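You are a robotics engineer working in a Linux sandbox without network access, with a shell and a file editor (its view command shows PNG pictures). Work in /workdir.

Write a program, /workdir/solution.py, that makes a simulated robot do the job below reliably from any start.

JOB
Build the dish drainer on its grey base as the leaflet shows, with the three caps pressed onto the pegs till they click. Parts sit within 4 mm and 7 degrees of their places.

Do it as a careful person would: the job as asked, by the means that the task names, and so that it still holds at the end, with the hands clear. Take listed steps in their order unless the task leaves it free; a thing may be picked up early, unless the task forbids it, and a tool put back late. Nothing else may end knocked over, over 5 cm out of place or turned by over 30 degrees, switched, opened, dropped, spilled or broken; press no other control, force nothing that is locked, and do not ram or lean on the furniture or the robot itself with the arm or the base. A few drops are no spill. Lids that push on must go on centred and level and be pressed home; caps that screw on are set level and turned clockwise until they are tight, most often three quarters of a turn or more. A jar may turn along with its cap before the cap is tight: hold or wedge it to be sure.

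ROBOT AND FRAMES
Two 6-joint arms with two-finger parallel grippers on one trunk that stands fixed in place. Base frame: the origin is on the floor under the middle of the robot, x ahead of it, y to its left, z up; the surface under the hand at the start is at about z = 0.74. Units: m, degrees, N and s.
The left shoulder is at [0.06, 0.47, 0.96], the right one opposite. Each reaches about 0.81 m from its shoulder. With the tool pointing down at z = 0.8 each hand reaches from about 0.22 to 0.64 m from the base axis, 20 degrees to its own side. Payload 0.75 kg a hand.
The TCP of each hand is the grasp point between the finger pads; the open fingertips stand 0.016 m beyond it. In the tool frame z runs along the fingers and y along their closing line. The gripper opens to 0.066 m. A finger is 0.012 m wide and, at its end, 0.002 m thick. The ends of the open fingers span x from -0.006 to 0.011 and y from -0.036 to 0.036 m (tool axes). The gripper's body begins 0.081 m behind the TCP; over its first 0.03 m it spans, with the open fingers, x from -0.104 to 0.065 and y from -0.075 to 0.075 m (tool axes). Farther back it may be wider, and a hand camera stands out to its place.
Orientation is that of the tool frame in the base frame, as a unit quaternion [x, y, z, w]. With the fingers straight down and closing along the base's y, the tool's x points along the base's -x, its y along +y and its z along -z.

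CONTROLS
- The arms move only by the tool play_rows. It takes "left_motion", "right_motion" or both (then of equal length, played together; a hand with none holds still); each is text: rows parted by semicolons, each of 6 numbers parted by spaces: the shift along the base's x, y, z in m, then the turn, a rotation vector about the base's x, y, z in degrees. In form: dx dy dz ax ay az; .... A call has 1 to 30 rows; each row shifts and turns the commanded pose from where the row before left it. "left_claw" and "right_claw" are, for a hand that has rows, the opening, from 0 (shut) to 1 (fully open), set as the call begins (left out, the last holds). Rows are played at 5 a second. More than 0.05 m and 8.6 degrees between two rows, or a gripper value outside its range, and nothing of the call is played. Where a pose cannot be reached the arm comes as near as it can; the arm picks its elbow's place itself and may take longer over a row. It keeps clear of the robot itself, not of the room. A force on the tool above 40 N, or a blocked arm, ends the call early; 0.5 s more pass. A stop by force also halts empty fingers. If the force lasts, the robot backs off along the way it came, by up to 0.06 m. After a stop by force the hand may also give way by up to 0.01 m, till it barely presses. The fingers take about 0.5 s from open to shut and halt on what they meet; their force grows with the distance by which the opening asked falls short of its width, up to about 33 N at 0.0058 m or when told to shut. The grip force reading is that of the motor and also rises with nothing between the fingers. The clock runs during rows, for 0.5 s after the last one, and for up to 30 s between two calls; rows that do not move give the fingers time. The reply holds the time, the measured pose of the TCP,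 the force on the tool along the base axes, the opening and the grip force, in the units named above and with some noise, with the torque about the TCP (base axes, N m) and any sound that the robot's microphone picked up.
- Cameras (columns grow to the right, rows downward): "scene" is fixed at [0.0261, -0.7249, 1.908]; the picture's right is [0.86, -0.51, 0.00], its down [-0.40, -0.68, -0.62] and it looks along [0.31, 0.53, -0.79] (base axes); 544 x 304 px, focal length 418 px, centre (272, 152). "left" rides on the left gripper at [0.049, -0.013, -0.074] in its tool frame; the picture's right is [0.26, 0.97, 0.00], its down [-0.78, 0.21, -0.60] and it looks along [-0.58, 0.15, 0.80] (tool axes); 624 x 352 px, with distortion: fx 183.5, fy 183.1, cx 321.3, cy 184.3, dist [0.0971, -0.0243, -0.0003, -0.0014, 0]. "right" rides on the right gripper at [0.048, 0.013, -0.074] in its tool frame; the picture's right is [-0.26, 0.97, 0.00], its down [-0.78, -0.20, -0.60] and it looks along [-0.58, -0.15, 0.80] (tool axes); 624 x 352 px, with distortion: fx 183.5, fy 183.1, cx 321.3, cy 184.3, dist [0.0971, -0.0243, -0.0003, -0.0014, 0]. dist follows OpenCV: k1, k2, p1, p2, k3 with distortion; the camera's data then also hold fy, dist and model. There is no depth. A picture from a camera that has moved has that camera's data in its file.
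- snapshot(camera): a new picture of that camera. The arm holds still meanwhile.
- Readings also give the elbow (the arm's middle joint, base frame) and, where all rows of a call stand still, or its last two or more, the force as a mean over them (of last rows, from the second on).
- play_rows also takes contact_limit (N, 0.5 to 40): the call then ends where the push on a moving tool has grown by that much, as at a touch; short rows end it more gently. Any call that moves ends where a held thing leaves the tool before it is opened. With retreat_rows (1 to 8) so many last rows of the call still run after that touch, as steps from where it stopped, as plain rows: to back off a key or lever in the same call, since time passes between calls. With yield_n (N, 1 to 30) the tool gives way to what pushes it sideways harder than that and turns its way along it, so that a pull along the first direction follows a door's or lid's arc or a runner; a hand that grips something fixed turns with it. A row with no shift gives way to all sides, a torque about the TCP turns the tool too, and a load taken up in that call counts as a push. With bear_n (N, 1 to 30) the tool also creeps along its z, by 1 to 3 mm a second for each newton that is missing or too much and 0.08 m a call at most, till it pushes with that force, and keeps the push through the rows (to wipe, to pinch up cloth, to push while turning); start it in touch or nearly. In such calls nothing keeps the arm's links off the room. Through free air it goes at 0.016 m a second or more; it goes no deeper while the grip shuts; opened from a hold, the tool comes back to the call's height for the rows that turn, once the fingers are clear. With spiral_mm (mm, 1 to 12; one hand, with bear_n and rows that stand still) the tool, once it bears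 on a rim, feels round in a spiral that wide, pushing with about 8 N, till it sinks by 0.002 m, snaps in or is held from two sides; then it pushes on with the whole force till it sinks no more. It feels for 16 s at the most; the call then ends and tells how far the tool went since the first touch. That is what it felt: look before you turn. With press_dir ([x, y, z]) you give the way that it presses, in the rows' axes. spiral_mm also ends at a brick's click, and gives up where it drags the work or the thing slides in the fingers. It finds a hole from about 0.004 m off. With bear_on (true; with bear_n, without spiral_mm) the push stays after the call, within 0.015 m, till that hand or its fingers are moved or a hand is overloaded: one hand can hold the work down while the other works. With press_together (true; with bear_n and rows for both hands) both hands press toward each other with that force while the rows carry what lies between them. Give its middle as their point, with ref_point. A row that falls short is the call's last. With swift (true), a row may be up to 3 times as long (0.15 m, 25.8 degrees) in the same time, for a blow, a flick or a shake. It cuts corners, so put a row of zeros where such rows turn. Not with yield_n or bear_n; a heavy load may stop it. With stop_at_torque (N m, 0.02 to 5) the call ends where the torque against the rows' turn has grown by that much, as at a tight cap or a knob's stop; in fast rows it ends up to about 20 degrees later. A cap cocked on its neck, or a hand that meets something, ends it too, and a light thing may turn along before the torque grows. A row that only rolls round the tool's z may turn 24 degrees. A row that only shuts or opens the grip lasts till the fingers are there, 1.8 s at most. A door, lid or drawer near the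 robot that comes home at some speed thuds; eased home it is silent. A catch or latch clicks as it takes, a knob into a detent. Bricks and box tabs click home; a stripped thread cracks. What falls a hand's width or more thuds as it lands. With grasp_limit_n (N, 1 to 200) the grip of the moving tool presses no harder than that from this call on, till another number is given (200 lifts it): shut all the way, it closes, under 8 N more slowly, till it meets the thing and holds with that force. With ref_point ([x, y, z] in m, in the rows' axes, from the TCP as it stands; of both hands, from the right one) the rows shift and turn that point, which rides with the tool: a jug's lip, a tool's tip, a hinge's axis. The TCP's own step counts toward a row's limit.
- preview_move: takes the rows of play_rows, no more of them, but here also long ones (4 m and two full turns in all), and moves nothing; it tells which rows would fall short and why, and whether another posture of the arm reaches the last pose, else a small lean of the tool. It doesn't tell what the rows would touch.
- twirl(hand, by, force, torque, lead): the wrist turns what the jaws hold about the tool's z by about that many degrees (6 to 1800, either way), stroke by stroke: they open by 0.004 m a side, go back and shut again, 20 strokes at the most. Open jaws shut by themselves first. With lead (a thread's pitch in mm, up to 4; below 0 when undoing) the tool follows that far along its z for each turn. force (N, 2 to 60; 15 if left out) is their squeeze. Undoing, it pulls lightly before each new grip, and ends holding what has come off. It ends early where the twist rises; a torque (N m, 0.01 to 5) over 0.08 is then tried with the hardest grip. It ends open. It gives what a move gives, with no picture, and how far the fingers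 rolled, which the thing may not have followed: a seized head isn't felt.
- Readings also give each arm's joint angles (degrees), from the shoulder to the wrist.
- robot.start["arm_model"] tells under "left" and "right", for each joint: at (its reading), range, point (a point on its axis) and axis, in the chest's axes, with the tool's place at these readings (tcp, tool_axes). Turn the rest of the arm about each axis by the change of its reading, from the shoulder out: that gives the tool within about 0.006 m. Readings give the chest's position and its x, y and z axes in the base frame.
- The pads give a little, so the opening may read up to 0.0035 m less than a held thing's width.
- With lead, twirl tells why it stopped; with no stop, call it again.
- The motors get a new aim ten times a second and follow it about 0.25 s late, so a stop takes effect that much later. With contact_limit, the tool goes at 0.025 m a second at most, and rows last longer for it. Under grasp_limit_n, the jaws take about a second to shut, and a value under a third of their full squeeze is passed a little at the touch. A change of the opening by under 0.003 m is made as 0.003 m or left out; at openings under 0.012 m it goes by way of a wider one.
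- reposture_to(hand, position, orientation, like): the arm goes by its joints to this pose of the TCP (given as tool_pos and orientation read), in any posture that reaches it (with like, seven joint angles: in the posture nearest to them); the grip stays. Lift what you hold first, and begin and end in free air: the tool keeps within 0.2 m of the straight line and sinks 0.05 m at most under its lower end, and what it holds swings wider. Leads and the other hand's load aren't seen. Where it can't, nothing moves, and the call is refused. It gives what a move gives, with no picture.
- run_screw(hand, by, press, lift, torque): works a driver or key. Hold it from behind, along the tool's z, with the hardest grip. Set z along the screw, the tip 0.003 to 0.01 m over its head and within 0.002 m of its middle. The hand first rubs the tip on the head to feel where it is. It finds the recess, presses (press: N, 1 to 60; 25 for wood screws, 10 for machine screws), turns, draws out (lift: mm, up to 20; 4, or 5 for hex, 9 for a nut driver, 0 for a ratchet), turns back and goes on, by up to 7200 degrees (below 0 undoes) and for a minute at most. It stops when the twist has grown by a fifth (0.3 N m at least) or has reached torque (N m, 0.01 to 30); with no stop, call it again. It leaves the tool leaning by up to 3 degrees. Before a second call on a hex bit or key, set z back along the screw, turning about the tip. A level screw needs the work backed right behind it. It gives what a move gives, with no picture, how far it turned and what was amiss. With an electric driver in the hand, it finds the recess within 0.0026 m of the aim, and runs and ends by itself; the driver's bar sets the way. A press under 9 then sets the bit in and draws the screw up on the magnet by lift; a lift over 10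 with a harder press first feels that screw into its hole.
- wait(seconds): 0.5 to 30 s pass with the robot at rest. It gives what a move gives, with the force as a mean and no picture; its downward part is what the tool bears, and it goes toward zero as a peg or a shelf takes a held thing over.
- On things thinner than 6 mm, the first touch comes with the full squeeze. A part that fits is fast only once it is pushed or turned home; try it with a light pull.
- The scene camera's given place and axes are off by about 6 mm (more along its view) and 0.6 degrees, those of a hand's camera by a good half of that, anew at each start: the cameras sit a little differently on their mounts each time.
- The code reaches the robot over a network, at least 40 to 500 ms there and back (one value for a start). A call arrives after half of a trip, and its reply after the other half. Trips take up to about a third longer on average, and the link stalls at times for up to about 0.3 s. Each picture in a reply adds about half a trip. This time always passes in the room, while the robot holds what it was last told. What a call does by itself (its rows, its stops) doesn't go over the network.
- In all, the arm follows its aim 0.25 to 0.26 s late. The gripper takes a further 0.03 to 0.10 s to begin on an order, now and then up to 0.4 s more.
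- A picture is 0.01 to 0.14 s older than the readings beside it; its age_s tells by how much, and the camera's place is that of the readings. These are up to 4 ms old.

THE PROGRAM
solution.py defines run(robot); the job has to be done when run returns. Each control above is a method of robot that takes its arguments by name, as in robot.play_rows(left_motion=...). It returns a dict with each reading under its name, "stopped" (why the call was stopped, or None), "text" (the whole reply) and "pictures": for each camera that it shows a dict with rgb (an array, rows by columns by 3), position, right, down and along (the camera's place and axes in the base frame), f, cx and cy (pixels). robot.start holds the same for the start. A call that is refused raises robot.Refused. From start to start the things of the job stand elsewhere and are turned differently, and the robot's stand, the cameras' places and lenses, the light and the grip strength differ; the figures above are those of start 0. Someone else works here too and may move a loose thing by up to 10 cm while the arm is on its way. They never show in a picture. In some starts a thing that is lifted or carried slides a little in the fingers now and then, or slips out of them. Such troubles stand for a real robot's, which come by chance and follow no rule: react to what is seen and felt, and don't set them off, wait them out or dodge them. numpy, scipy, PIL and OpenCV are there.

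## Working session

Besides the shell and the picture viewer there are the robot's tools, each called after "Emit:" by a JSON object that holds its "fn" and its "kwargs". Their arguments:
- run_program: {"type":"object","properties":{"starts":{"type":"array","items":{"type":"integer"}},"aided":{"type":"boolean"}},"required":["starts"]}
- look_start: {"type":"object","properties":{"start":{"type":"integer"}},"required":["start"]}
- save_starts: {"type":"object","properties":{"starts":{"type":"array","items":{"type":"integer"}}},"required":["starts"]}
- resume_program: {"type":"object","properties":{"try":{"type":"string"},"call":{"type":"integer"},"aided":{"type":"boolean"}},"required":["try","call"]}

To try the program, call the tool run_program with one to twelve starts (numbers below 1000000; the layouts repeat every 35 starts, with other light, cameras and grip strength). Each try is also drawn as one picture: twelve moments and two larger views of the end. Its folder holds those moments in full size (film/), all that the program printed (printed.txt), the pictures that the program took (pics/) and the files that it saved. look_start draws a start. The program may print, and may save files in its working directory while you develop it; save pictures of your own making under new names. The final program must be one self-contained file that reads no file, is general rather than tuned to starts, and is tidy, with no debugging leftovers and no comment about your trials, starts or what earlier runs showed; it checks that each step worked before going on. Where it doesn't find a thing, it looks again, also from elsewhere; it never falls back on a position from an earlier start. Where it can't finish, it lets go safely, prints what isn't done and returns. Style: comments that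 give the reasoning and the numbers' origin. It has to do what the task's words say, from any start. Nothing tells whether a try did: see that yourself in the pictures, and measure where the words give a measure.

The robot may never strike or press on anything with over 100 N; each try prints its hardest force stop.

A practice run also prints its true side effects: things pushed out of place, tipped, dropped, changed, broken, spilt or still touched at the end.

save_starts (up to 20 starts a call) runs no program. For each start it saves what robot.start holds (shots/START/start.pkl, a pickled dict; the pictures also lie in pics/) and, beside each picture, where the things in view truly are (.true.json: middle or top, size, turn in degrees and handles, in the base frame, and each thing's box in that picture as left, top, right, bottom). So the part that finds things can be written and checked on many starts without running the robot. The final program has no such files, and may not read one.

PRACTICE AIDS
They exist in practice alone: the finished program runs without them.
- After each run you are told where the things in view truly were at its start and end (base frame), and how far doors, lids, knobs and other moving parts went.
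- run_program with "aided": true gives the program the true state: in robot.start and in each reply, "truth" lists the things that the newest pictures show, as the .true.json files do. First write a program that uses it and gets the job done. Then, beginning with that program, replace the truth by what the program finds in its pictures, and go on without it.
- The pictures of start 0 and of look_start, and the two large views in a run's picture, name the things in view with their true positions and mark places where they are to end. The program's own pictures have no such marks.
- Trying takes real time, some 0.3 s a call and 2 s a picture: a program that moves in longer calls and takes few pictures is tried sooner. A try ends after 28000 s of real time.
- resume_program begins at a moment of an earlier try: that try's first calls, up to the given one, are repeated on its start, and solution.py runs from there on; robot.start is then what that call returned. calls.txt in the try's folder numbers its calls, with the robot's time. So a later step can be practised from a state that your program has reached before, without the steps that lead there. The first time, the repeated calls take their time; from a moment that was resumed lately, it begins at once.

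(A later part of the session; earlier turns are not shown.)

View /workdir/tmp/a.png

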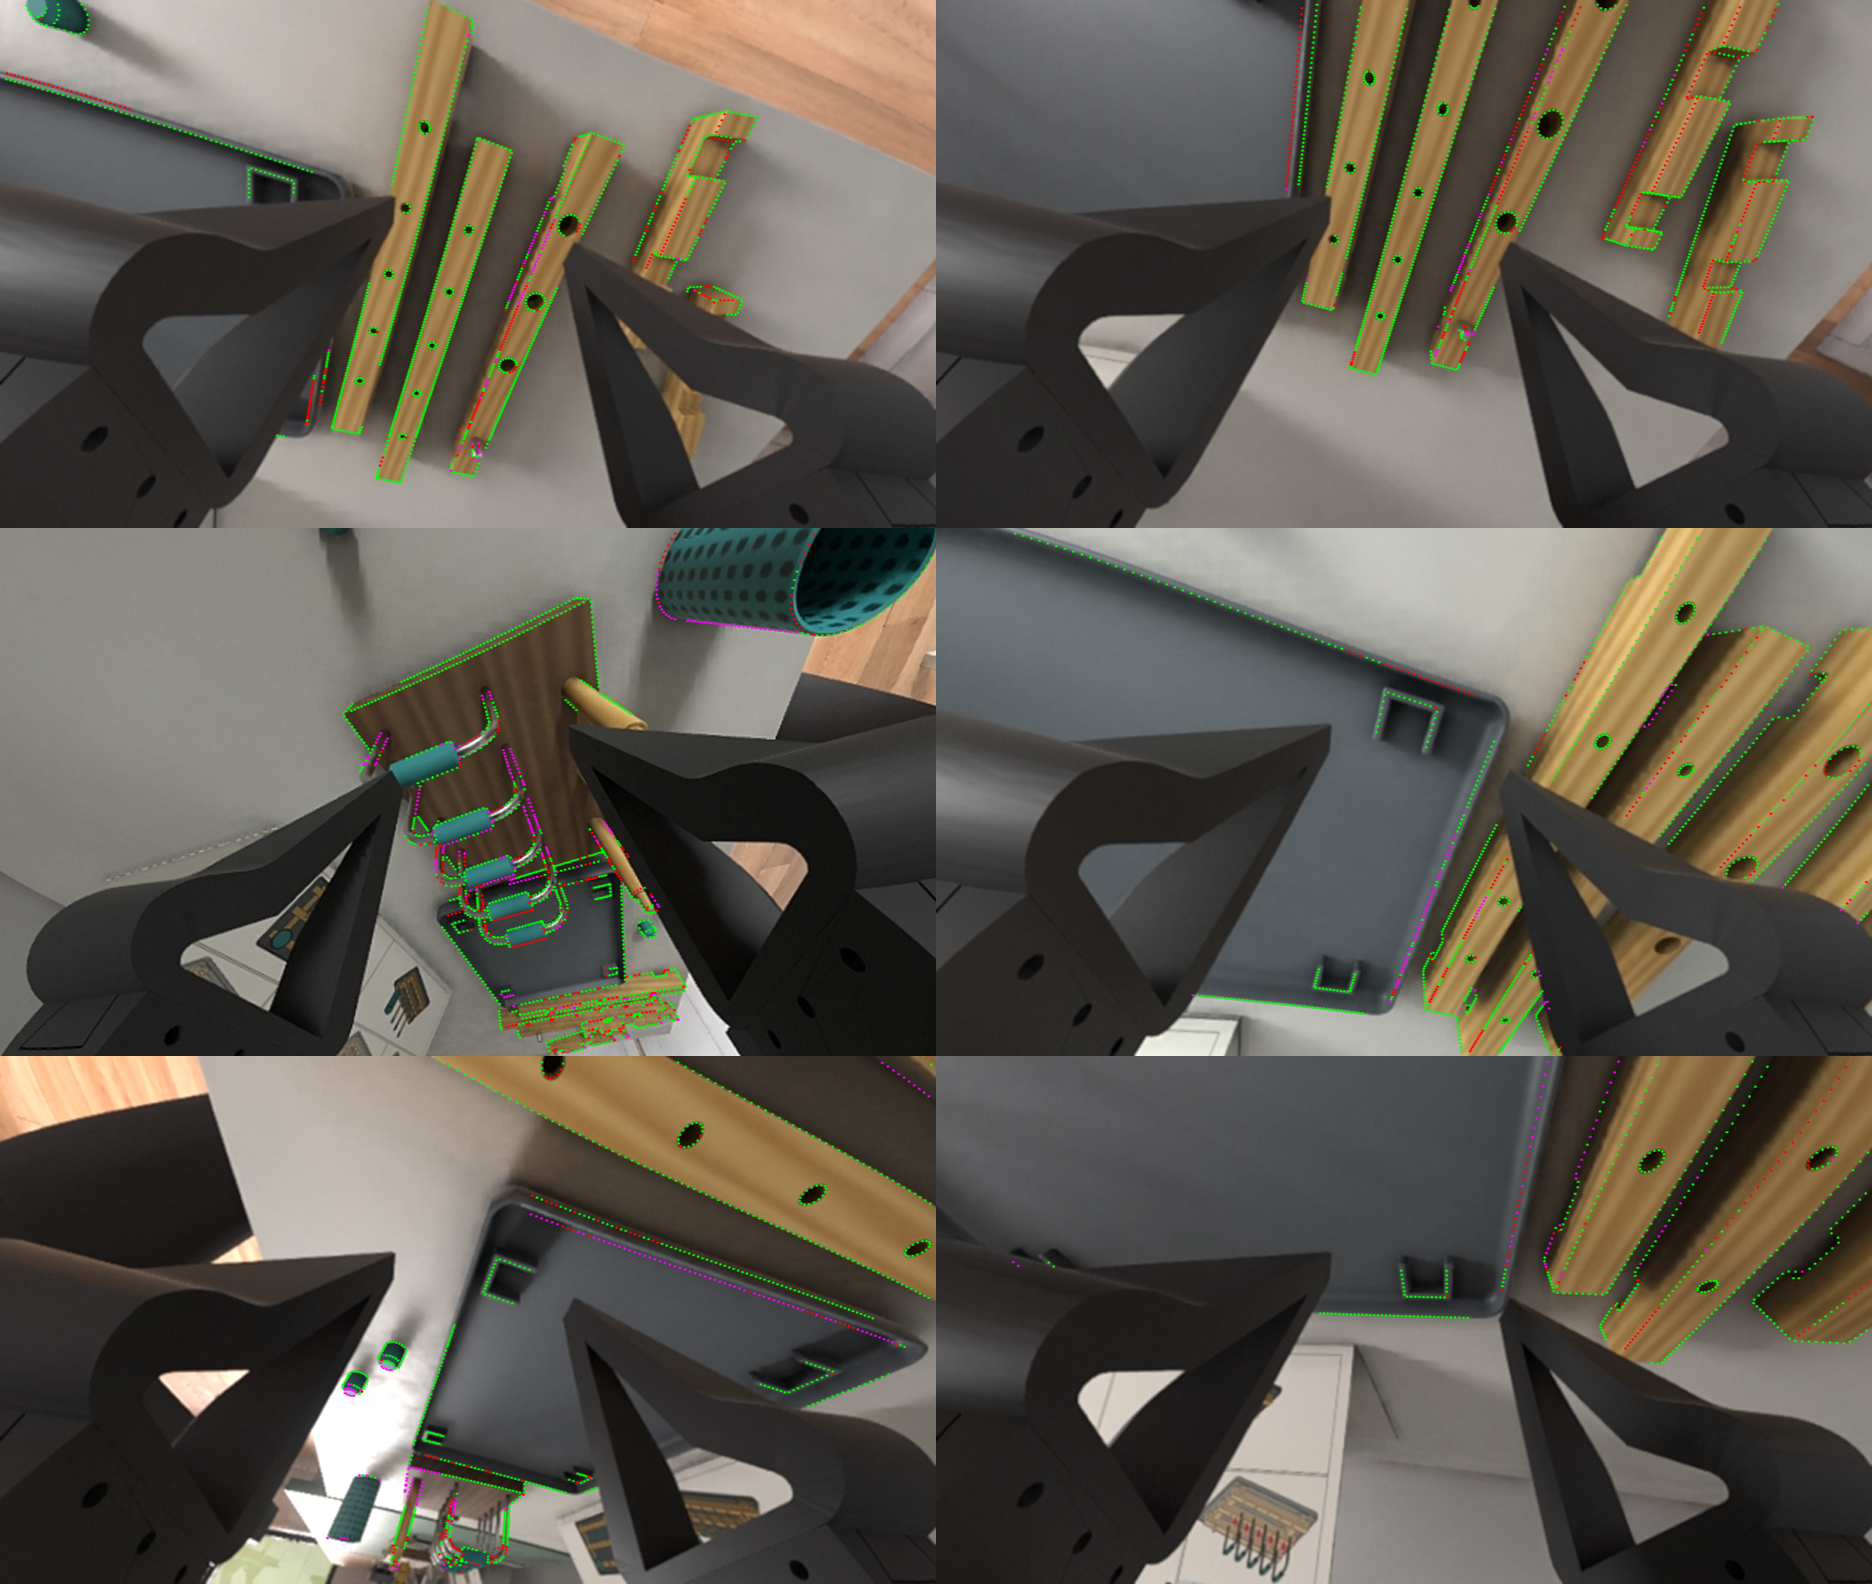

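```bash
cd /workdir; ls -la . src tmp runs; cat src/a_geom.py; cat src/b_shapes.py
```

```text
.:
total 48
drwxr-xr-x  8 agent agent 4096 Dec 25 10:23 .
drwxr-xr-x 22 root  root  4096 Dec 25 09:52 ..
-rw-r--r--  1 agent agent 2812 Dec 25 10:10 explib.py
drwxr-xr-x  2 agent agent 4096 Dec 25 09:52 pics
drwxr-xr-x  6 agent agent 4096 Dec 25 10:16 runs
drwxr-xr-x 37 agent agent 4096 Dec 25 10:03 shots
-rw-r--r--  1 agent agent 4608 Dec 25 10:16 solution.py
drwxr-xr-x  2 agent agent 4096 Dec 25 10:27 src
drwxr-xr-x  3 agent agent 4096 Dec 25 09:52 start0
drwxr-xr-x  2 agent agent 4096 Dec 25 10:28 tmp
-rw-r--r--  1 agent agent 2081 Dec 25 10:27 tools.py

runs:
total 24
drwxr-xr-x 6 agent agent 4096 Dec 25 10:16 .
drwxr-xr-x 8 agent agent 4096 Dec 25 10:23 ..
drwxr-xr-x 3 agent agent 4096 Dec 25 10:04 003_start6
drwxr-xr-x 4 agent agent 4096 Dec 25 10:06 004_start0
drwxr-xr-x 4 agent agent 4096 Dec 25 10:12 005_start0
drwxr-xr-x 4 agent agent 4096 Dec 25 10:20 006_start0

src:
total 44
drwxr-xr-x 2 agent agent  4096 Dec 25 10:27 .
drwxr-xr-x 8 agent agent  4096 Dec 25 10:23 ..
-rw-r--r-- 1 agent agent  1476 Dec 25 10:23 a_geom.py
-rw-r--r-- 1 agent agent 10051 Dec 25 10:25 b_shapes.py
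-rw-r--r-- 1 agent agent  4690 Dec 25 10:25 c_picture.py
-rw-r--r-- 1 agent agent  8959 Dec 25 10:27 d_fit.py

tmp:
total 16548
drwxr-xr-x 2 agent agent    4096 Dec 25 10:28 .
drwxr-xr-x 8 agent agent    4096 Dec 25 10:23 ..
-rw-r--r-- 1 agent agent 3277324 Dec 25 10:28 a.png
-rw-r--r-- 1 agent agent 3054138 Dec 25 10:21 b.png
-rw-r--r-- 1 agent agent    2409 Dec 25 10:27 ba.py
-rw-r--r-- 1 agent agent    4629 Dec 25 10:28 ba0.pkl
-rw-r--r-- 1 agent agent    4752 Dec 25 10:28 ba2.py
-rw-r--r-- 1 agent agent 4179463 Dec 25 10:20 c.png
-rw-r--r-- 1 agent agent    1346 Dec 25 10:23 col.py
-rw-r--r-- 1 agent agent 3942177 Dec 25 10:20 d.png
-rw-r--r-- 1 agent agent 2428995 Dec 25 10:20 e.png
-rw-r--r-- 1 agent agent    1401 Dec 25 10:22 fing.py
-rw-r--r-- 1 agent agent    1414 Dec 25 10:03 lay.py
-rw-r--r-- 1 agent agent     932 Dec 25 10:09 reach.py
-rw-r--r-- 1 agent agent    1235 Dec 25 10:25 t1.py
import itertools

import cv2
import numpy as np
from scipy import ndimage
from scipy.spatial import ConvexHull
from scipy.spatial.transform import Rotation

MM = 0.001
DEG = np.pi / 180
UP = np.array([0.0, 0.0, 1.0])
HANDS = ("left", "right")


# ----------------------------------------------------------------------------
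# Poses are 4 x 4 matrices; a twist is (shift, rotation vector).
# ----------------------------------------------------------------------------
def pose(R=None, t=(0, 0, 0)):
    T = np.eye(4)
    if R is not None:
        T[:3, :3] = R
    T[:3, 3] = t
    return T


def shift(x=0.0, y=0.0, z=0.0):
    return pose(None, (x, y, z))


def rot(vector):
    return cv2.Rodrigues(np.asarray(vector, float))[0]


def rotvec(R):
    return Rotation.from_matrix(R[:3, :3]).as_rotvec()


def flat(x, y, yaw, z=0.0):
    """A level pose."""
    return pose(rot([0, 0, yaw]), (x, y, z))


def yaw_of(T):
    return np.arctan2(T[1, 0], T[0, 0])


def inv(T):
    return pose(T[:3, :3].T, -T[:3, :3].T @ T[:3, 3])


def twist(xi):
    return pose(rot(xi[3:]), xi[:3])


def untwist(T):
    return np.r_[T[:3, 3], rotvec(T)]


def apply(T, points):
    return np.asarray(points, float) @ T[:3, :3].T + T[:3, 3]


def unit(v):
    return v / (np.linalg.norm(v, axis=-1, keepdims=True) + 1e-12)


def wrap(angle, period=2 * np.pi):
    return (angle + period / 2) % period - period / 2


def heading(angle):
    return np.array([np.cos(angle), np.sin(angle), 0.0])


# ----------------------------------------------------------------------------
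# The parts. Each has its origin in the middle of its underside, z up and x
# along its length. The sizes were measured in close pictures of the parts.
# ----------------------------------------------------------------------------
TABLE, PINE, WALNUT, GREY, TEAL, STEEL, HOLE, RIDGE = range(8)

DIM = dict(TRAY_L=330, TRAY_W=230, TRAY_H=20, TRAY_WALL=3, TRAY_FLOOR=4, TRAY_FOOT=0,
           POCKET_X=122, POCKET_W=25, POCKET_Y=102.5, POCKET_Y0=83, POCKET_H=14,
           BEARER_L=200, BEARER_W=20, BEARER_H=26, BN_X=78, BN_W=23.5, BN_D=8,
           RAIL_L=300, RAIL_W=22, RAIL_H=28, RN_X=122, RN_W=21.5, RN_D=8,
           HOOP_PITCH=44, HOOP_HOLE=4, PEG_X0=-105, PEG_PITCH=55, PEG_HOLE=8, PIN_X=110, PIN_R=4, PIN_H=15,
           HOLDER_L=220, HOLDER_W=165, HOLDER_H=24, HOLDER_HOOP_Y=25, HOLDER_PEG_Y=-66, HOLDER_PITCH=44, HOLDER_PEG_PITCH=66,
           HOOP_SPAN=78, HOOP_H=91.5, WIRE_R=3, BEND_R=14, SLEEVE_R=6.5, SLEEVE_L=34,
           PEG_R=7, PEG_H=110, TIP_R=5, TIP_H=14, CAP_R=9, CAP_H=18, CAP_TOP=7, CAP_SIDE=15, CUP_R=27.5, CUP_R0=27.5, CUP_H=89)


class Shape:
    """Solids that hide what lies behind them, and the edges that show in a picture."""

    def __init__(self):
        self.boxes, self.rods, self.edges = [], [], []

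    def line(self, a, b, kind=-1, spacing=2.5 * MM):
        a, b = np.array(a, float), np.array(b, float)
        n = max(2, int(np.linalg.norm(b - a) / spacing))
        s = (np.arange(n)[:, None] + 0.5) / n
        self.edges.append((a + s * (b - a), np.tile(unit(b - a), (n, 1)), kind, np.linalg.norm(b - a) / n))

    def ring(self, centre, radius, kind=-1, axis=UP):
        """Runs counter-clockwise about the axis."""
        n = max(16, int(2 * np.pi * radius / (2.5 * MM)))
        u = unit(np.cross(axis, [0.1, 1.0, 0.05]))
        v = np.cross(axis, u)
        a = np.arange(n)[:, None] * 2 * np.pi / n
        self.edges.append((centre + radius * (np.cos(a) * u + np.sin(a) * v), np.cos(a) * v - np.sin(a) * u,
                           kind, 2 * np.pi * radius / n))

    def rod(self, a, b, radius, material, ends=(True, True)):
        a, b = np.array(a, float), np.array(b, float)
        self.rods.append((a, b, radius, material))
        for end, wanted in zip((a, b), ends):
            if wanted:
                self.ring(end, radius, axis=unit(b - a))

    def bar(self, length, width, height, material, notches=(), notch_width=0.0, notch_z=(0.0, 0.0)):
        """A bar with notches cut across its top or its underside."""
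        on_top = notch_z[0] > 0
        xs = [-length / 2] + [x + s * notch_width / 2 for x in notches for s in (-1, 1)] + [length / 2]
        cut, rim, back = (notch_z[0], height, 0.0) if on_top else (notch_z[1], 0.0, height)
        profile = [(-length / 2, back)]
        for i, (x0, x1) in enumerate(zip(xs, xs[1:])):
            z = cut if i % 2 else rim
            profile += [(x0, z), (x1, z)]
            if i % 2 == 0:
                self.boxes.append(((x0, -width / 2, 0.0), (x1, width / 2, height), material))
        if notches:
            self.boxes.append(((xs[0], -width / 2, min(cut, back)), (xs[-1], width / 2, max(cut, back)), material))
        profile.append((length / 2, back))
        for (x0, z0), (x1, z1) in zip(profile, profile[1:] + profile[:1]):
            self.line((x0, -width / 2, z0), (x0, width / 2, z0))
            for y in (-width / 2, width / 2):
                self.line((x0, y, z0), (x1, y, z1))

    def done(self):
        self.P, self.D = (np.vstack([e[i] for e in self.edges]) for i in (0, 1))
        self.kind, self.step = (np.concatenate([np.full(len(e[0]), e[i]) for e in self.edges]) for i in (2, 3))
        self.group = np.concatenate([np.full(len(e[0]), i) for i, e in enumerate(self.edges)])
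        corners = [np.array(c) for b in self.boxes for c in b[:2]]
        corners += [end + s * r[2] for r in self.rods for end in r[:2] for s in (-1, 1)]
        self.low, self.high = np.min(corners, 0), np.max(corners, 0)
        return self

    def contour(self, eye):
        """Edge points with tangent, kind, spacing and the number of their edge; rods add their outlines."""
        out = [(self.P, self.D, self.kind, self.step, self.group)]
        for i, (a, b, radius, _) in enumerate(self.rods):
            axis, length = unit(b - a), np.linalg.norm(b - a)
            away = (eye - a) - ((eye - a) @ axis) * axis
            c = radius / max(np.linalg.norm(away), 1e-9)
            if c < 0.95:
                n = max(2, int(length / (2.5 * MM)))
                middle = a + (np.arange(n)[:, None] + 0.5) / n * (b - a)
                for s in (-1, 1):
                    side = c * unit(away) + s * np.sqrt(1 - c * c) * np.cross(axis, unit(away))
                    out.append((middle + radius * side, np.tile(axis, (n, 1)), np.full(n, -1), np.full(n, length / n),
                                np.full(n, len(self.edges) + 2 * i + (s > 0))))
        return [np.concatenate(column) for column in zip(*out)]

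    def cast(self, eye, rays, shrink=0.0):
        """Where each ray first meets the shape, in ray lengths, and the material there."""
        depth, material = np.full(len(rays), np.inf), np.zeros(len(rays), int)
        rays = np.where(np.abs(rays) < 1e-9, 1e-9, rays)
        near = np.flatnonzero(np.isfinite(_box_hit(eye, rays, self.low, self.high, inside=True)))
        if len(near):
            r = rays[near]
            hits = [_box_hit(eye, r, np.add(lo, shrink), np.subtract(hi, shrink)) for lo, hi, _ in self.boxes]
            hits += [_rod_hit(eye, r, a, b, radius, shrink) for a, b, radius, _ in self.rods]
            depth[near] = np.min(hits, 0)
            material[near] = np.array([solid[-1] for solid in self.boxes + self.rods])[np.argmin(hits, 0)]
        return depth, material


def _box_hit(eye, rays, low, high, inside=False):
    a, b = (low - eye) / rays, (high - eye) / rays
    enter, leave = np.minimum(a, b).max(1), np.maximum(a, b).min(1)
    return np.where((enter <= leave) & ((leave if inside else enter) > 0), enter, np.inf)


def _rod_hit(eye, rays, a, b, radius, shrink):
    axis, length = unit(b - a), np.linalg.norm(b - a)
    along, e = rays @ axis + 1e-12, (eye - a) @ axis
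    r, o = rays - along[:, None] * axis, eye - a - e * axis
    A, B = (r * r).sum(1) + 1e-15, r @ o
    disc = B * B - A * (o @ o - (radius - shrink) ** 2)
    root = np.sqrt(np.maximum(disc, 0))
    c0, c1 = (shrink - e) / along, (length - shrink - e) / along
    enter = np.maximum((-B - root) / A, np.minimum(c0, c1))
    leave = np.minimum((-B + root) / A, np.maximum(c0, c1))
    return np.where((disc > 0) & (enter <= leave) & (enter > 0), enter, np.inf)


def make_shapes(D):
    d = type("D", (), {k: v * MM for k, v in D.items()})
    S = {name: Shape() for name in ("tray", "bearer", "hoop rail", "peg rail", "holder", "hoop", "peg", "cap", "cup")}
    s = S["tray"]
    x, y = d.TRAY_L / 2, d.TRAY_W / 2
    s.boxes.append(((-x, -y, 0), (x, y, d.TRAY_FLOOR), GREY))
    for k in (-1, 1):
        xs, ys = sorted((k * x, k * (x - d.TRAY_WALL))), sorted((k * y, k * (y - d.TRAY_WALL)))
        s.boxes += [((xs[0], -y, 0), (xs[1], y, d.TRAY_H), GREY), ((-x, ys[0], 0), (x, ys[1], d.TRAY_H), GREY)]
        for z, e in ((0, d.TRAY_FOOT), (d.TRAY_H, 0)):
            s.line((k * (x - e), -y + 0.015, z), (k * (x - e), y - 0.015, z))
            s.line((-x + 0.015, k * (y - e), z), (x - 0.015, k * (y - e), z))
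        for m in (-1, 1):
            x0, x1 = k * d.POCKET_X - d.POCKET_W / 2, k * d.POCKET_X + d.POCKET_W / 2
            s.line((x0, m * d.POCKET_Y, d.POCKET_H), (x1, m * d.POCKET_Y, d.POCKET_H), RIDGE)
            for xx in (x0, x1):
                s.line((xx, m * d.POCKET_Y0, d.POCKET_H), (xx, m * d.POCKET_Y, d.POCKET_H), RIDGE)
    S["bearer"].bar(d.BEARER_L, d.BEARER_W, d.BEARER_H, PINE, (-d.BN_X, 0, d.BN_X), d.BN_W, (d.BEARER_H - d.BN_D, d.BEARER_H))
    for name in ("hoop rail", "peg rail"):
        S[name].bar(d.RAIL_L, d.RAIL_W, d.RAIL_H, PINE, (-d.RN_X, d.RN_X), d.RN_W, (0, d.RN_D))
    for i in range(-2, 3):
        S["hoop rail"].ring((i * d.HOOP_PITCH, 0, d.RAIL_H), d.HOOP_HOLE, HOLE)
    for i in range(3):
        S["peg rail"].ring((d.PEG_X0 + i * d.PEG_PITCH, 0, d.RAIL_H), d.PEG_HOLE, HOLE)
    S["peg rail"].rod((d.PIN_X, 0, d.RAIL_H), (d.PIN_X, 0, d.RAIL_H + d.PIN_H), d.PIN_R, STEEL, (False, True))
    S["holder"].bar(d.HOLDER_L, d.HOLDER_W, d.HOLDER_H, WALNUT)
    s = S["hoop"]
    s.rod((-d.SLEEVE_L / 2, 0, d.HOOP_H), (d.SLEEVE_L / 2, 0, d.HOOP_H), d.SLEEVE_R, TEAL)
    for k in (-1, 1):
        x = k * d.HOOP_SPAN / 2
        bend = [(x - k * d.BEND_R * (1 - np.cos(a)), 0, d.HOOP_H - d.BEND_R * (1 - np.sin(a))) for a in np.linspace(0, np.pi / 2, 4)]
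        s.rod((x, 0, 0), bend[0], d.WIRE_R, STEEL, (True, False))
        for a, b in zip(bend, bend[1:] + [(k * d.SLEEVE_L / 2, 0, d.HOOP_H)]):
            s.rod(a, b, d.WIRE_R, STEEL, (False, False))
    S["peg"].rod((0, 0, 0), (0, 0, d.PEG_H - d.TIP_H), d.PEG_R, PINE)
    S["peg"].rod((0, 0, d.PEG_H - d.TIP_H), (0, 0, d.PEG_H), d.TIP_R, PINE, (False, True))
    S["cap"].rod((0, 0, 0), (0, 0, d.CAP_SIDE), d.CAP_R, TEAL)
    S["cap"].rod((0, 0, d.CAP_SIDE), (0, 0, d.CAP_H), d.CAP_TOP, TEAL, (False, True))
    S["cup"].rod((0, 0, 0), (0, 0, d.CUP_H), d.CUP_R, TEAL)
    return {name: shape.done() for name, shape in S.items()}


SHAPES = make_shapes(DIM)

# One finger, for an opening of zero, in the tool frame (mm): the blade, and the bulge and root behind it.
# Triangulated from how its corners move in the hand's picture as the gripper opens.
FINGER = [ConvexHull(np.array(points) * MM).equations for points in (
    [(7.5, 0, 17), (-1.5, 0, 17), (7.5, 2, 17), (-1.5, 2, 17), (17, 6, -35), (17, 27, -37), (-21, 7, -58),
     (-21, 29, -58), (17, 7, -58), (17, 29, -58)],
    [(x, y, z) for y in (6, 28) for x, z in ((17, -37), (22, -42), (24, -48), (23, -54), (19, -59), (14, -85),
                                            (-21, -85), (-21, -58))])]
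```

```bash
cd /workdir; cat src/c_picture.py; cat src/d_fit.py; cat explib.py; cat tools.py
```

```text
# ----------------------------------------------------------------------------
# Pictures
# ----------------------------------------------------------------------------
def soft(x, zero, one):
    """Rises from 0 at 'zero' to 1 at 'one'."""
    return np.clip((x - zero) / (one - zero), 0, 1)


class Picture:
    """A picture with its lens, and for each material a map of how much a pixel looks like it."""
    _rays = {}

    def __init__(self, data):
        self.rgb = np.asarray(data["rgb"], np.float32)
        self.height, self.width = self.rgb.shape[:2]
        self.focal = np.array([data["f"], data.get("fy", data["f"])])
        self.centre = np.array([data["cx"], data["cy"]])
        self.dist = np.array(data.get("dist", np.zeros(5)), float)
        axes = np.c_[data["right"], data["down"], data["along"]]
        self.given = pose(Rotation.from_matrix(axes).as_matrix(), data["position"])
        self.free = np.ones((self.height, self.width), bool)

    def project(self, X):
        """Pixels of points in the camera's frame, and which of them lie in the picture."""
        z = np.maximum(X[:, 2], 1e-4)
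        x, y = X[:, 0] / z, X[:, 1] / z
        r2 = np.minimum(x * x + y * y, 4.0)     # the lens polynomial folds back beyond the corners
        k1, k2, p1, p2, k3 = self.dist
        k = 1 + r2 * (k1 + r2 * (k2 + r2 * k3))
        uv = np.c_[x * k + 2 * p1 * x * y + p2 * (r2 + 2 * x * x), y * k + p1 * (r2 + 2 * y * y) + 2 * p2 * x * y]
        uv = uv * self.focal + self.centre
        inside = (X[:, 2] > 0.01) & (r2 < 3.3) & (uv > 2).all(1) & (uv < (self.width - 3, self.height - 3)).all(1)
        return uv, inside

    def rays(self, uv):
        """Directions in the camera's frame, with z = 1."""
        xy = target = (np.asarray(uv, float) - self.centre) / self.focal
        for _ in range(6):
            xy = xy + 0.9 * (target - (self.project(np.c_[xy, np.ones(len(xy))])[0] - self.centre) / self.focal)
        return np.c_[xy, np.ones(len(xy))]

    def coarse_rays(self):
        """The rays of every second pixel."""
        key = (self.width, self.height, *self.focal, *self.centre)
        if key not in self._rays:
            v, u = np.mgrid[0:self.height:2, 0:self.width:2]
            self._rays[key] = self.rays(np.c_[u.ravel(), v.ravel()] + 0.5).astype(np.float32)
        return self._rays[key]

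    def full_size(self, coarse):
        coarse = coarse.reshape((self.height + 1) // 2, (self.width + 1) // 2)
        return cv2.resize(coarse.astype(np.uint8), (self.width, self.height), interpolation=cv2.INTER_NEAREST)

    def hide_fingers(self, mount, gap, margin):
        rays = self.coarse_rays() @ mount[:3, :3].T.astype(np.float32)
        hidden = np.zeros(len(rays), bool)
        for side, planes in itertools.product((-1, 1), FINGER):
            mirror = np.array([1, side, 1], np.float32)
            height = (planes[:, :3] @ (mount[:3, 3] * mirror - (0, gap / 2, 0)) + planes[:, 3]).astype(np.float32)
            rate = (planes[:, :3].astype(np.float32) * mirror) @ rays.T
            t = -height[:, None] / np.where(np.abs(rate) < 1e-9, 1e-9, rate)
            hidden |= np.where(rate < 0, t, 0).max(0) < np.where(rate < 0, np.inf, t).min(0)
        self.fingers = self.full_size(hidden) > 0
        disc = cv2.getStructuringElement(cv2.MORPH_ELLIPSE, (2 * margin + 1,) * 2)
        self.free &= cv2.dilate(self.fingers.astype(np.uint8), disc) == 0

    def classify(self, on_table):
        """Colours are taken as logarithms against the bare table's, which removes light, shade and cast."""
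        self.smooth = cv2.GaussianBlur(self.rgb, (0, 0), 0.6)
        log = np.log(self.smooth + 6)
        warm, green, light = log[..., 0] - log[..., 2], log[..., 1] - (log[..., 0] + log[..., 2]) / 2, log.mean(2)
        grey = self.free & (np.abs(warm - 0.1) < 0.25) & (np.abs(green - 0.02) < 0.06) & (self.smooth.max(2) < 250)
        bare = grey & on_table
        if bare.sum() < 300:
            bare = grey if grey.sum() >= 300 else self.free
        bare = bare & (light >= np.percentile(light[bare], 30))
        self.white = np.array([np.median(c[bare]) for c in (warm, green, light)])
        warm, green, light = warm - self.white[0], green - self.white[1], light - self.white[2]
        brown = soft(warm, 0.15, 0.38)
        yellow = soft(green - 0.06 * warm, -0.01, 0.03)
        teal = soft(green - 0.5 * warm, 0.22, 0.42) * soft(-warm, 0.12, 0.3)
        self.like = {PINE: brown * yellow, TEAL: teal, WALNUT: brown * (1 - yellow),
                     GREY: soft(-light - 2.0 * np.minimum(warm, 0.2), 0.25, 0.6) * (1 - brown) * (1 - teal)}
        self.warm, self.green, self.light = warm, green, light


# ----------------------------------------------------------------------------
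# Fitting models to pictures
# ----------------------------------------------------------------------------
class Node:
    """A pose under a parent node (None: the base frame), with the shape of a part or none."""

    def __init__(self, name, T, parent=None, kind=None):
        self.name, self.T, self.parent, self.kind = name, T, parent, kind
        self.shape = SHAPES.get(kind)

    def world(self):
        return self.T if self.parent is None else self.parent.world() @ self.T

    def chain(self):
        return [self] + ([] if self.parent is None else self.parent.chain())

    def place(self):
        return self.world()[:3, 3]


def cast(bodies, eye, rays, shrink=0.0):
    """Depth, material and number of the body that each ray (base frame) meets first."""
    depth, material, which = np.full(len(rays), np.inf), np.zeros(len(rays), int), np.full(len(rays), -1)
    for i, body in enumerate(bodies):
        T = body.world()
        d, m = body.shape.cast((eye - T[:3, 3]) @ T[:3, :3], rays @ T[:3, :3], shrink)
        first = d < depth
        depth[first], material[first], which[first] = d[first], m[first], i
    return depth, material, which


class Outline:
    """The edge points of some bodies that a camera should see, and the materials on both their sides."""

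    def __init__(self, picture, camera, bodies, blockers, spacing=3.0):
        self.picture, self.camera, self.bodies = picture, camera, list(bodies)
        C = camera.world()
        eye, rows = C[:3, 3], []
        for i, body in enumerate(self.bodies):
            T = inv(C) @ body.world()
            P, D, kind, step, group = body.shape.contour(inv(T)[:3, 3])
            uv, inside = picture.project(apply(T, P))
            tangent = (picture.project(apply(T, P + D * 1e-4))[0] - uv) * 1e4
            length = np.linalg.norm(tangent, axis=1) * step
            stride = np.clip(spacing / (length + 1e-6), 1, 12).astype(int)
            keep = inside & (np.arange(len(P)) % np.where(kind == HOLE, np.minimum(stride, 2), stride) == 0) & (length > 0.15)
            rows.append((P[keep], D[keep], kind[keep], group[keep], np.full(keep.sum(), i), uv[keep],
                         unit(tangent[keep]), apply(body.world(), P[keep]), np.minimum(length * stride / spacing, 2)[keep]))
        P, D, kind, group, owner, uv, tangent, X, share = (np.concatenate(c) for c in zip(*rows))
        keep = picture.free[tuple(np.rint(uv[:, ::-1]).astype(int).T)]
        keep[keep] = cast(blockers, eye, X[keep] - eye, shrink=0.3 * MM)[0] > 1
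        k = np.flatnonzero(keep)
        normal = np.c_[-tangent[k, 1], tangent[k, 0]]
        offsets = np.array([-2.5, -0.4, 0.4, 2.5])[:, None, None]
        rays = picture.rays((uv[k] + offsets * normal).reshape(-1, 2)) @ C[:3, :3].T
        depth, material, _ = (a.reshape(4, -1) for a in cast(blockers, eye, rays))
        # An edge right beside another one would be confused with it.
        clean = (material[0] == material[1]) & (material[2] == material[3])
        own = (X[k] - eye) @ C[:3, 2]
        clean &= (depth.min(0) > own - 0.012) | (kind[k] == RIDGE)
        k = k[clean]
        self.P, self.D, self.kind, self.group, self.owner, self.share = (a[k] for a in (P, D, kind, group, owner, share))
        self.sides = material[[0, 3]][:, clean]
        self.range = own[clean]

    def locate(self):
        """Pixels and normals at the present poses."""
        C = inv(self.camera.world())
        self.X, self.Xc, Dc = np.zeros((3, len(self.P), 3))
        for i, body in enumerate(self.bodies):
            m = self.owner == i
            T = body.world()
            self.X[m], Dc[m] = apply(T, self.P[m]), self.D[m] @ (C @ T)[:3, :3].T
        self.Xc = apply(C, self.X)
        self.uv, self.inside = self.picture.project(self.Xc)
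        tangent = unit(self.picture.project(self.Xc + Dc * 1e-4)[0] - self.uv)
        self.normal = np.c_[-tangent[:, 1], tangent[:, 0]]

    def jacobian(self, index):
        """How far each point moves along its normal (px) with a twist of each node in 'index'."""
        slope = np.stack([((self.picture.project(self.Xc + e * 1e-5)[0] - self.uv) * self.normal).sum(1) * 1e5
                          for e in np.eye(3)], 1) @ self.camera.world()[:3, :3].T
        J = np.zeros((len(self.P), 6 * len(index)))
        everything = np.ones(len(J), bool)
        terms = [(node, everything, -1) for node in self.camera.chain()]
        terms += [(node, self.owner == i, 1) for i, body in enumerate(self.bodies) for node in body.chain()]
        for node, m, sign in terms:
            if node in index and m.any():
                T = node.world()
                g, lever = slope[m] @ T[:3, :3], (self.X[m] - T[:3, 3]) @ T[:3, :3]
                J[m, 6 * index[node]:6 * index[node] + 6] += sign * np.c_[g, np.cross(lever, g)]
        return J

    def evidence(self, reach):
        """Along each normal, in half pixels out to 'reach': the offsets, the strength of an edge of the
        expected sort there, and the plain strength, whose peak gives the exact place."""
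        picture, pad = self.picture, 6
        s = np.arange(-2 * int(np.ceil(reach)) - pad, 2 * int(np.ceil(reach)) + pad + 1) / 2
        tangent = np.c_[self.normal[:, 1], -self.normal[:, 0]] * np.where(self.kind == HOLE, 0.3, 1.0)[:, None]

        def sample(image, rows, along=0.0):
            xy = (self.uv[rows, None] + s[:, None] * self.normal[rows, None] + along * tangent[rows, None]).astype(np.float32)
            return cv2.remap(image, xy[..., 0], xy[..., 1], cv2.INTER_LINEAR, borderMode=cv2.BORDER_REPLICATE)

        rows = np.arange(len(self.P))
        colour = sum(sample(picture.smooth, rows, a) for a in (-1.0, 0.0, 1.0)) / 3
        step = np.roll(colour, -1, 1) - np.roll(colour, 1, 1)
        plain = np.sqrt((step ** 2).mean(2))
        rise = step.mean(2)
        hole, ridge = self.kind == HOLE, self.kind == RIDGE
        # Seen from above a ring runs so that its normal points outward, where the wood is lighter.
        plain[hole] = np.maximum(rise[hole], 0)
        if ridge.any():
            grey = colour[ridge].mean(2)
            for w in np.unique(width := np.clip(np.rint(2 * picture.focal[0] * 2.6 * MM / self.range[ridge]), 3, 10).astype(int)):
                g = ndimage.gaussian_filter1d(grey[width == w], w / 4, axis=1)
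                plain[np.flatnonzero(ridge)[width == w]] = np.maximum(g - (np.roll(g, w, 1) + np.roll(g, -w, 1)) / 2, 0)
        gate = np.ones_like(plain)
        for side, sign in ((0, 1), (1, -1)):
            for material, like in picture.like.items():
                m = np.flatnonzero(self.sides[side] == material)
                if len(m):
                    profile = sample(like, m)
                    here, there = np.roll(profile, 4 * sign, 1), np.roll(profile, -5 * sign, 1)
                    alone = (self.sides[1 - side, m] != material)[:, None]
                    if material == GREY:    # shadows on the table are as grey as the tray, but lighter
                        darker = soft(sign * (rise[m] + step[m, :, 0] - step[m, :, 2]), -1, 1)
                        gate[m] *= np.where(alone & (self.sides[1 - side, m] == TABLE)[:, None], darker * (0.3 + 0.7 * here), 1)
                    else:
                        gate[m] *= np.where(hole[m, None], 1, np.where(alone, here * (1 - 0.9 * there), here ** 0.5))
        xy = self.uv[:, None] + s[:, None] * self.normal[:, None]
        valid = (xy > 1).all(2) & (xy < (picture.width - 2, picture.height - 2)).all(2) & self.inside[:, None]
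        valid &= sample(picture.free.astype(np.float32), rows) > 0.5
        # Strength levels off at a clear edge (some 8 grey levels a pixel), so that none outvotes the rest.
        score = valid * gate * plain / (plain + 8)
        return s[pad:-pad], score[:, pad:-pad], plain[:, pad - 1:-pad + 1]

    def match(self, reach):
        """Takes the best edge along each normal as the point's goal; 'reach' may differ by point."""
        reach = np.broadcast_to(reach, len(self.P))
        s, score, plain = self.evidence(reach.max())
        peak = (plain[:, 1:-1] >= plain[:, :-2]) & (plain[:, 1:-1] > plain[:, 2:])
        score = score * peak * (np.abs(s) <= reach[:, None])
        best = np.argmax(score * np.exp(-0.7 * (s / reach[:, None]) ** 2), 1)
        rows = np.arange(len(best))
        a, b, c = (plain[rows, best + i] for i in range(3))
        self.offset = s[best] + 0.25 * (a - c) / np.minimum(a - 2 * b + c, -1e-6) * peak[rows, best]
        self.goal = self.uv + self.offset[:, None] * self.normal
        self.strength = score[rows, best]

    def creases(self):
        """Edges with one material on both sides: faint, and easily confused with the grain."""
        return (self.sides[0] == self.sides[1]) & (self.kind < 0)

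    def residual(self):
        return ((self.goal - self.uv) * self.normal).sum(1)
import numpy as np, pickle, time
from scipy.spatial.transform import Rotation as Rot
DOWN=np.array([[-1.,0,0],[0,1,0],[0,0,-1]])
SH={'left':np.array([.06,.47,.96]),'right':np.array([.06,-.47,.96])}
CAM={'left':np.array([.0486,-.0128,-.074]),'right':np.array([.048,.0128,-.074])}
def Rz(d): return Rot.from_euler('z',d,degrees=True).as_matrix()
def Ry(d): return Rot.from_euler('y',d,degrees=True).as_matrix()
def Rx(d): return Rot.from_euler('x',d,degrees=True).as_matrix()
def ori(yaw,tilt=0): return Rz(yaw)@Ry(-tilt)@DOWN
def reach(h,p,R): return np.linalg.norm(np.array(p)-R[:,2]*.2-SH[h])
def lookat(h,target,dist,yaw,tilt):
    R=ori(yaw,tilt); d=np.array([-.3,.15 if h=='left' else -.15,.94]); d/=np.linalg.norm(d)
    return np.array(target)-R@(CAM[h]+d*dist),R
class X:
    def __init__(s,robot):
        s.r=robot; s.last=robot.start; s.log=[]
        s.cmd={h:s.pose(h) for h in('left','right')}
    def pose(s,h):
        return np.array(s.last[h+'_tool_pos']),Rot.from_quat(s.last[h+'_orientation']).as_matrix()
    def rec(s,tag,r):
        s.log.append((tag,{k:v for k,v in r.items()},{h:(s.cmd[h][0].copy(),s.cmd[h][1].copy()) for h in s.cmd}))
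    def go(s,h,p,R=None,step=0.04,still=1,claw=None,quiet=False,**kw):
        p0,R0=s.cmd[h]; p=np.array(p,float); R=R0 if R is None else R
        if reach(h,p,R)>.598: print('SKIP unreachable',h,p,reach(h,p,R)); return
        rv=Rot.from_matrix(R@R0.T).as_rotvec(degrees=True)
        n=int(max(1,np.ceil(np.linalg.norm(p-p0)/step),np.ceil(np.linalg.norm(rv)/8)))
        rows=[np.r_[(p-p0)/n,rv/n]]*n+[np.zeros(6)]*still
        if claw is not None: kw[h+'_claw']=claw
        bad=False
        for i in range(0,len(rows),30):
            r=s.r.play_rows(**{h+'_motion':';'.join(' '.join('%.6f'%v for v in x) for x in rows[i:i+30])},**kw)
            s.last=r
            bad=r['stopped'] or 'out of reach' in r['text']
            if bad: break
        s.cmd[h]=(p,R); s.rec('go',r)
        q,Q=s.pose(h)
        extra=[l for l in r['text'].split('\n') if not l.startswith(('left_','right_','chest','t:')) and 'joints allow' not in l]
        if not quiet: print('go',h,p.round(4),'err mm',((q-p)*1000).round(1),'deg',Rot.from_matrix(Q@R.T).as_rotvec(degrees=True).round(1),'F',r[h+'_contact_force'],'gap',r[h+'_finger_gap'],r[h+'_grasp_force'],'t',r['t'],extra or '')
        if bad: s.cmd[h]=(q,Q)
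        return r
    def rel(s,h,d,**kw): return s.go(h,s.cmd[h][0]+np.array(d),**kw)
    def grip(s,h,c,still=3,**kw): return s.go(h,s.cmd[h][0],claw=c,still=still,**kw)
    def snap(s,c):
        r=s.r.snapshot(camera=c); s.rec('snap',r); print('snap',c,len(s.log)); return r
    def look(s,h,target,dist,yaw,tilt):
        if s.go(h,*lookat(h,target,dist,yaw,tilt)): s.snap(h)
    def save(s):
        pickle.dump(s.log,open('log.pkl','wb'))
import cv2,numpy as np,json,pickle,glob,os
def up(src,dst,k=3,box=None):
    im=cv2.imread(src)
    if box: im=im[box[1]:box[3],box[0]:box[2]]
    cv2.imwrite(dst,cv2.resize(im,None,fx=k,fy=k,interpolation=cv2.INTER_CUBIC))
def sheet(files,dst,cols=2,k=1,box=None,label=True):
    ims=[]
    for f in files:
        im=cv2.imread(f) if isinstance(f,str) else f
        if box: im=im[box[1]:box[3],box[0]:box[2]]
        if k!=1: im=cv2.resize(im,None,fx=k,fy=k,interpolation=cv2.INTER_CUBIC)
        im=im.copy()
        if label and isinstance(f,str): cv2.putText(im,'/'.join(f.split('/')[-3:]).replace('/pics',''),(3,12),0,0.4,(0,255,255),1)
        ims.append(im)
    h=max(i.shape[0] for i in ims);w=max(i.shape[1] for i in ims)
    rows=(len(ims)+cols-1)//cols
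    S=np.zeros((rows*h,cols*w,3),np.uint8)
    for n,i in enumerate(ims): S[n//cols*h:n//cols*h+i.shape[0],n%cols*w:n%cols*w+i.shape[1]]=i
    cv2.imwrite(dst,S)
def grid(f,k=3,box=(0,0,624,352),gam=1.0,step=20):
    im=cv2.imread(f) if isinstance(f,str) else f
    im=(255*(im/255.)**gam).astype(np.uint8)[box[1]:box[3],box[0]:box[2]]
    im=cv2.resize(im,None,fx=k,fy=k,interpolation=cv2.INTER_CUBIC)
    for x in range(-(-box[0]//step)*step,box[2],step):
        X=int((x-box[0]+.5)*k); cv2.putText(im,str(x),(X-12,10),0,.35,(0,255,255),1)
        for y in range(-(-box[1]//step)*step,box[3],step):
            Y=int((y-box[1]+.5)*k); cv2.circle(im,(X,Y),1,(0,0,255),-1); cv2.putText(im,str(y),(0,Y+4),0,.35,(0,255,255),1)
    return im
def draw(o,k=2,base=None,res=True):
    im=cv2.resize(o.picture.rgb.astype(np.uint8)[...,::-1],None,fx=k,fy=k,interpolation=cv2.INTER_CUBIC) if base is None else base
    if len(o.P)==0: return im
    o.locate()
    r=o.residual() if res and hasattr(o,'goal') else np.zeros(len(o.P)); st=o.strength if res and hasattr(o,'goal') else np.ones(len(o.P))
    for uv,n,e,s in zip(o.uv,o.normal,r,st):
        p=tuple(np.rint(((uv+.5)*k-.5)*16).astype(int))
        cv2.circle(im,p,10,(255,0,255) if s<.15 else (0,255,0) if abs(e)<.7 else (0,0,255),-1,cv2.LINE_AA,4)
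    return im
```

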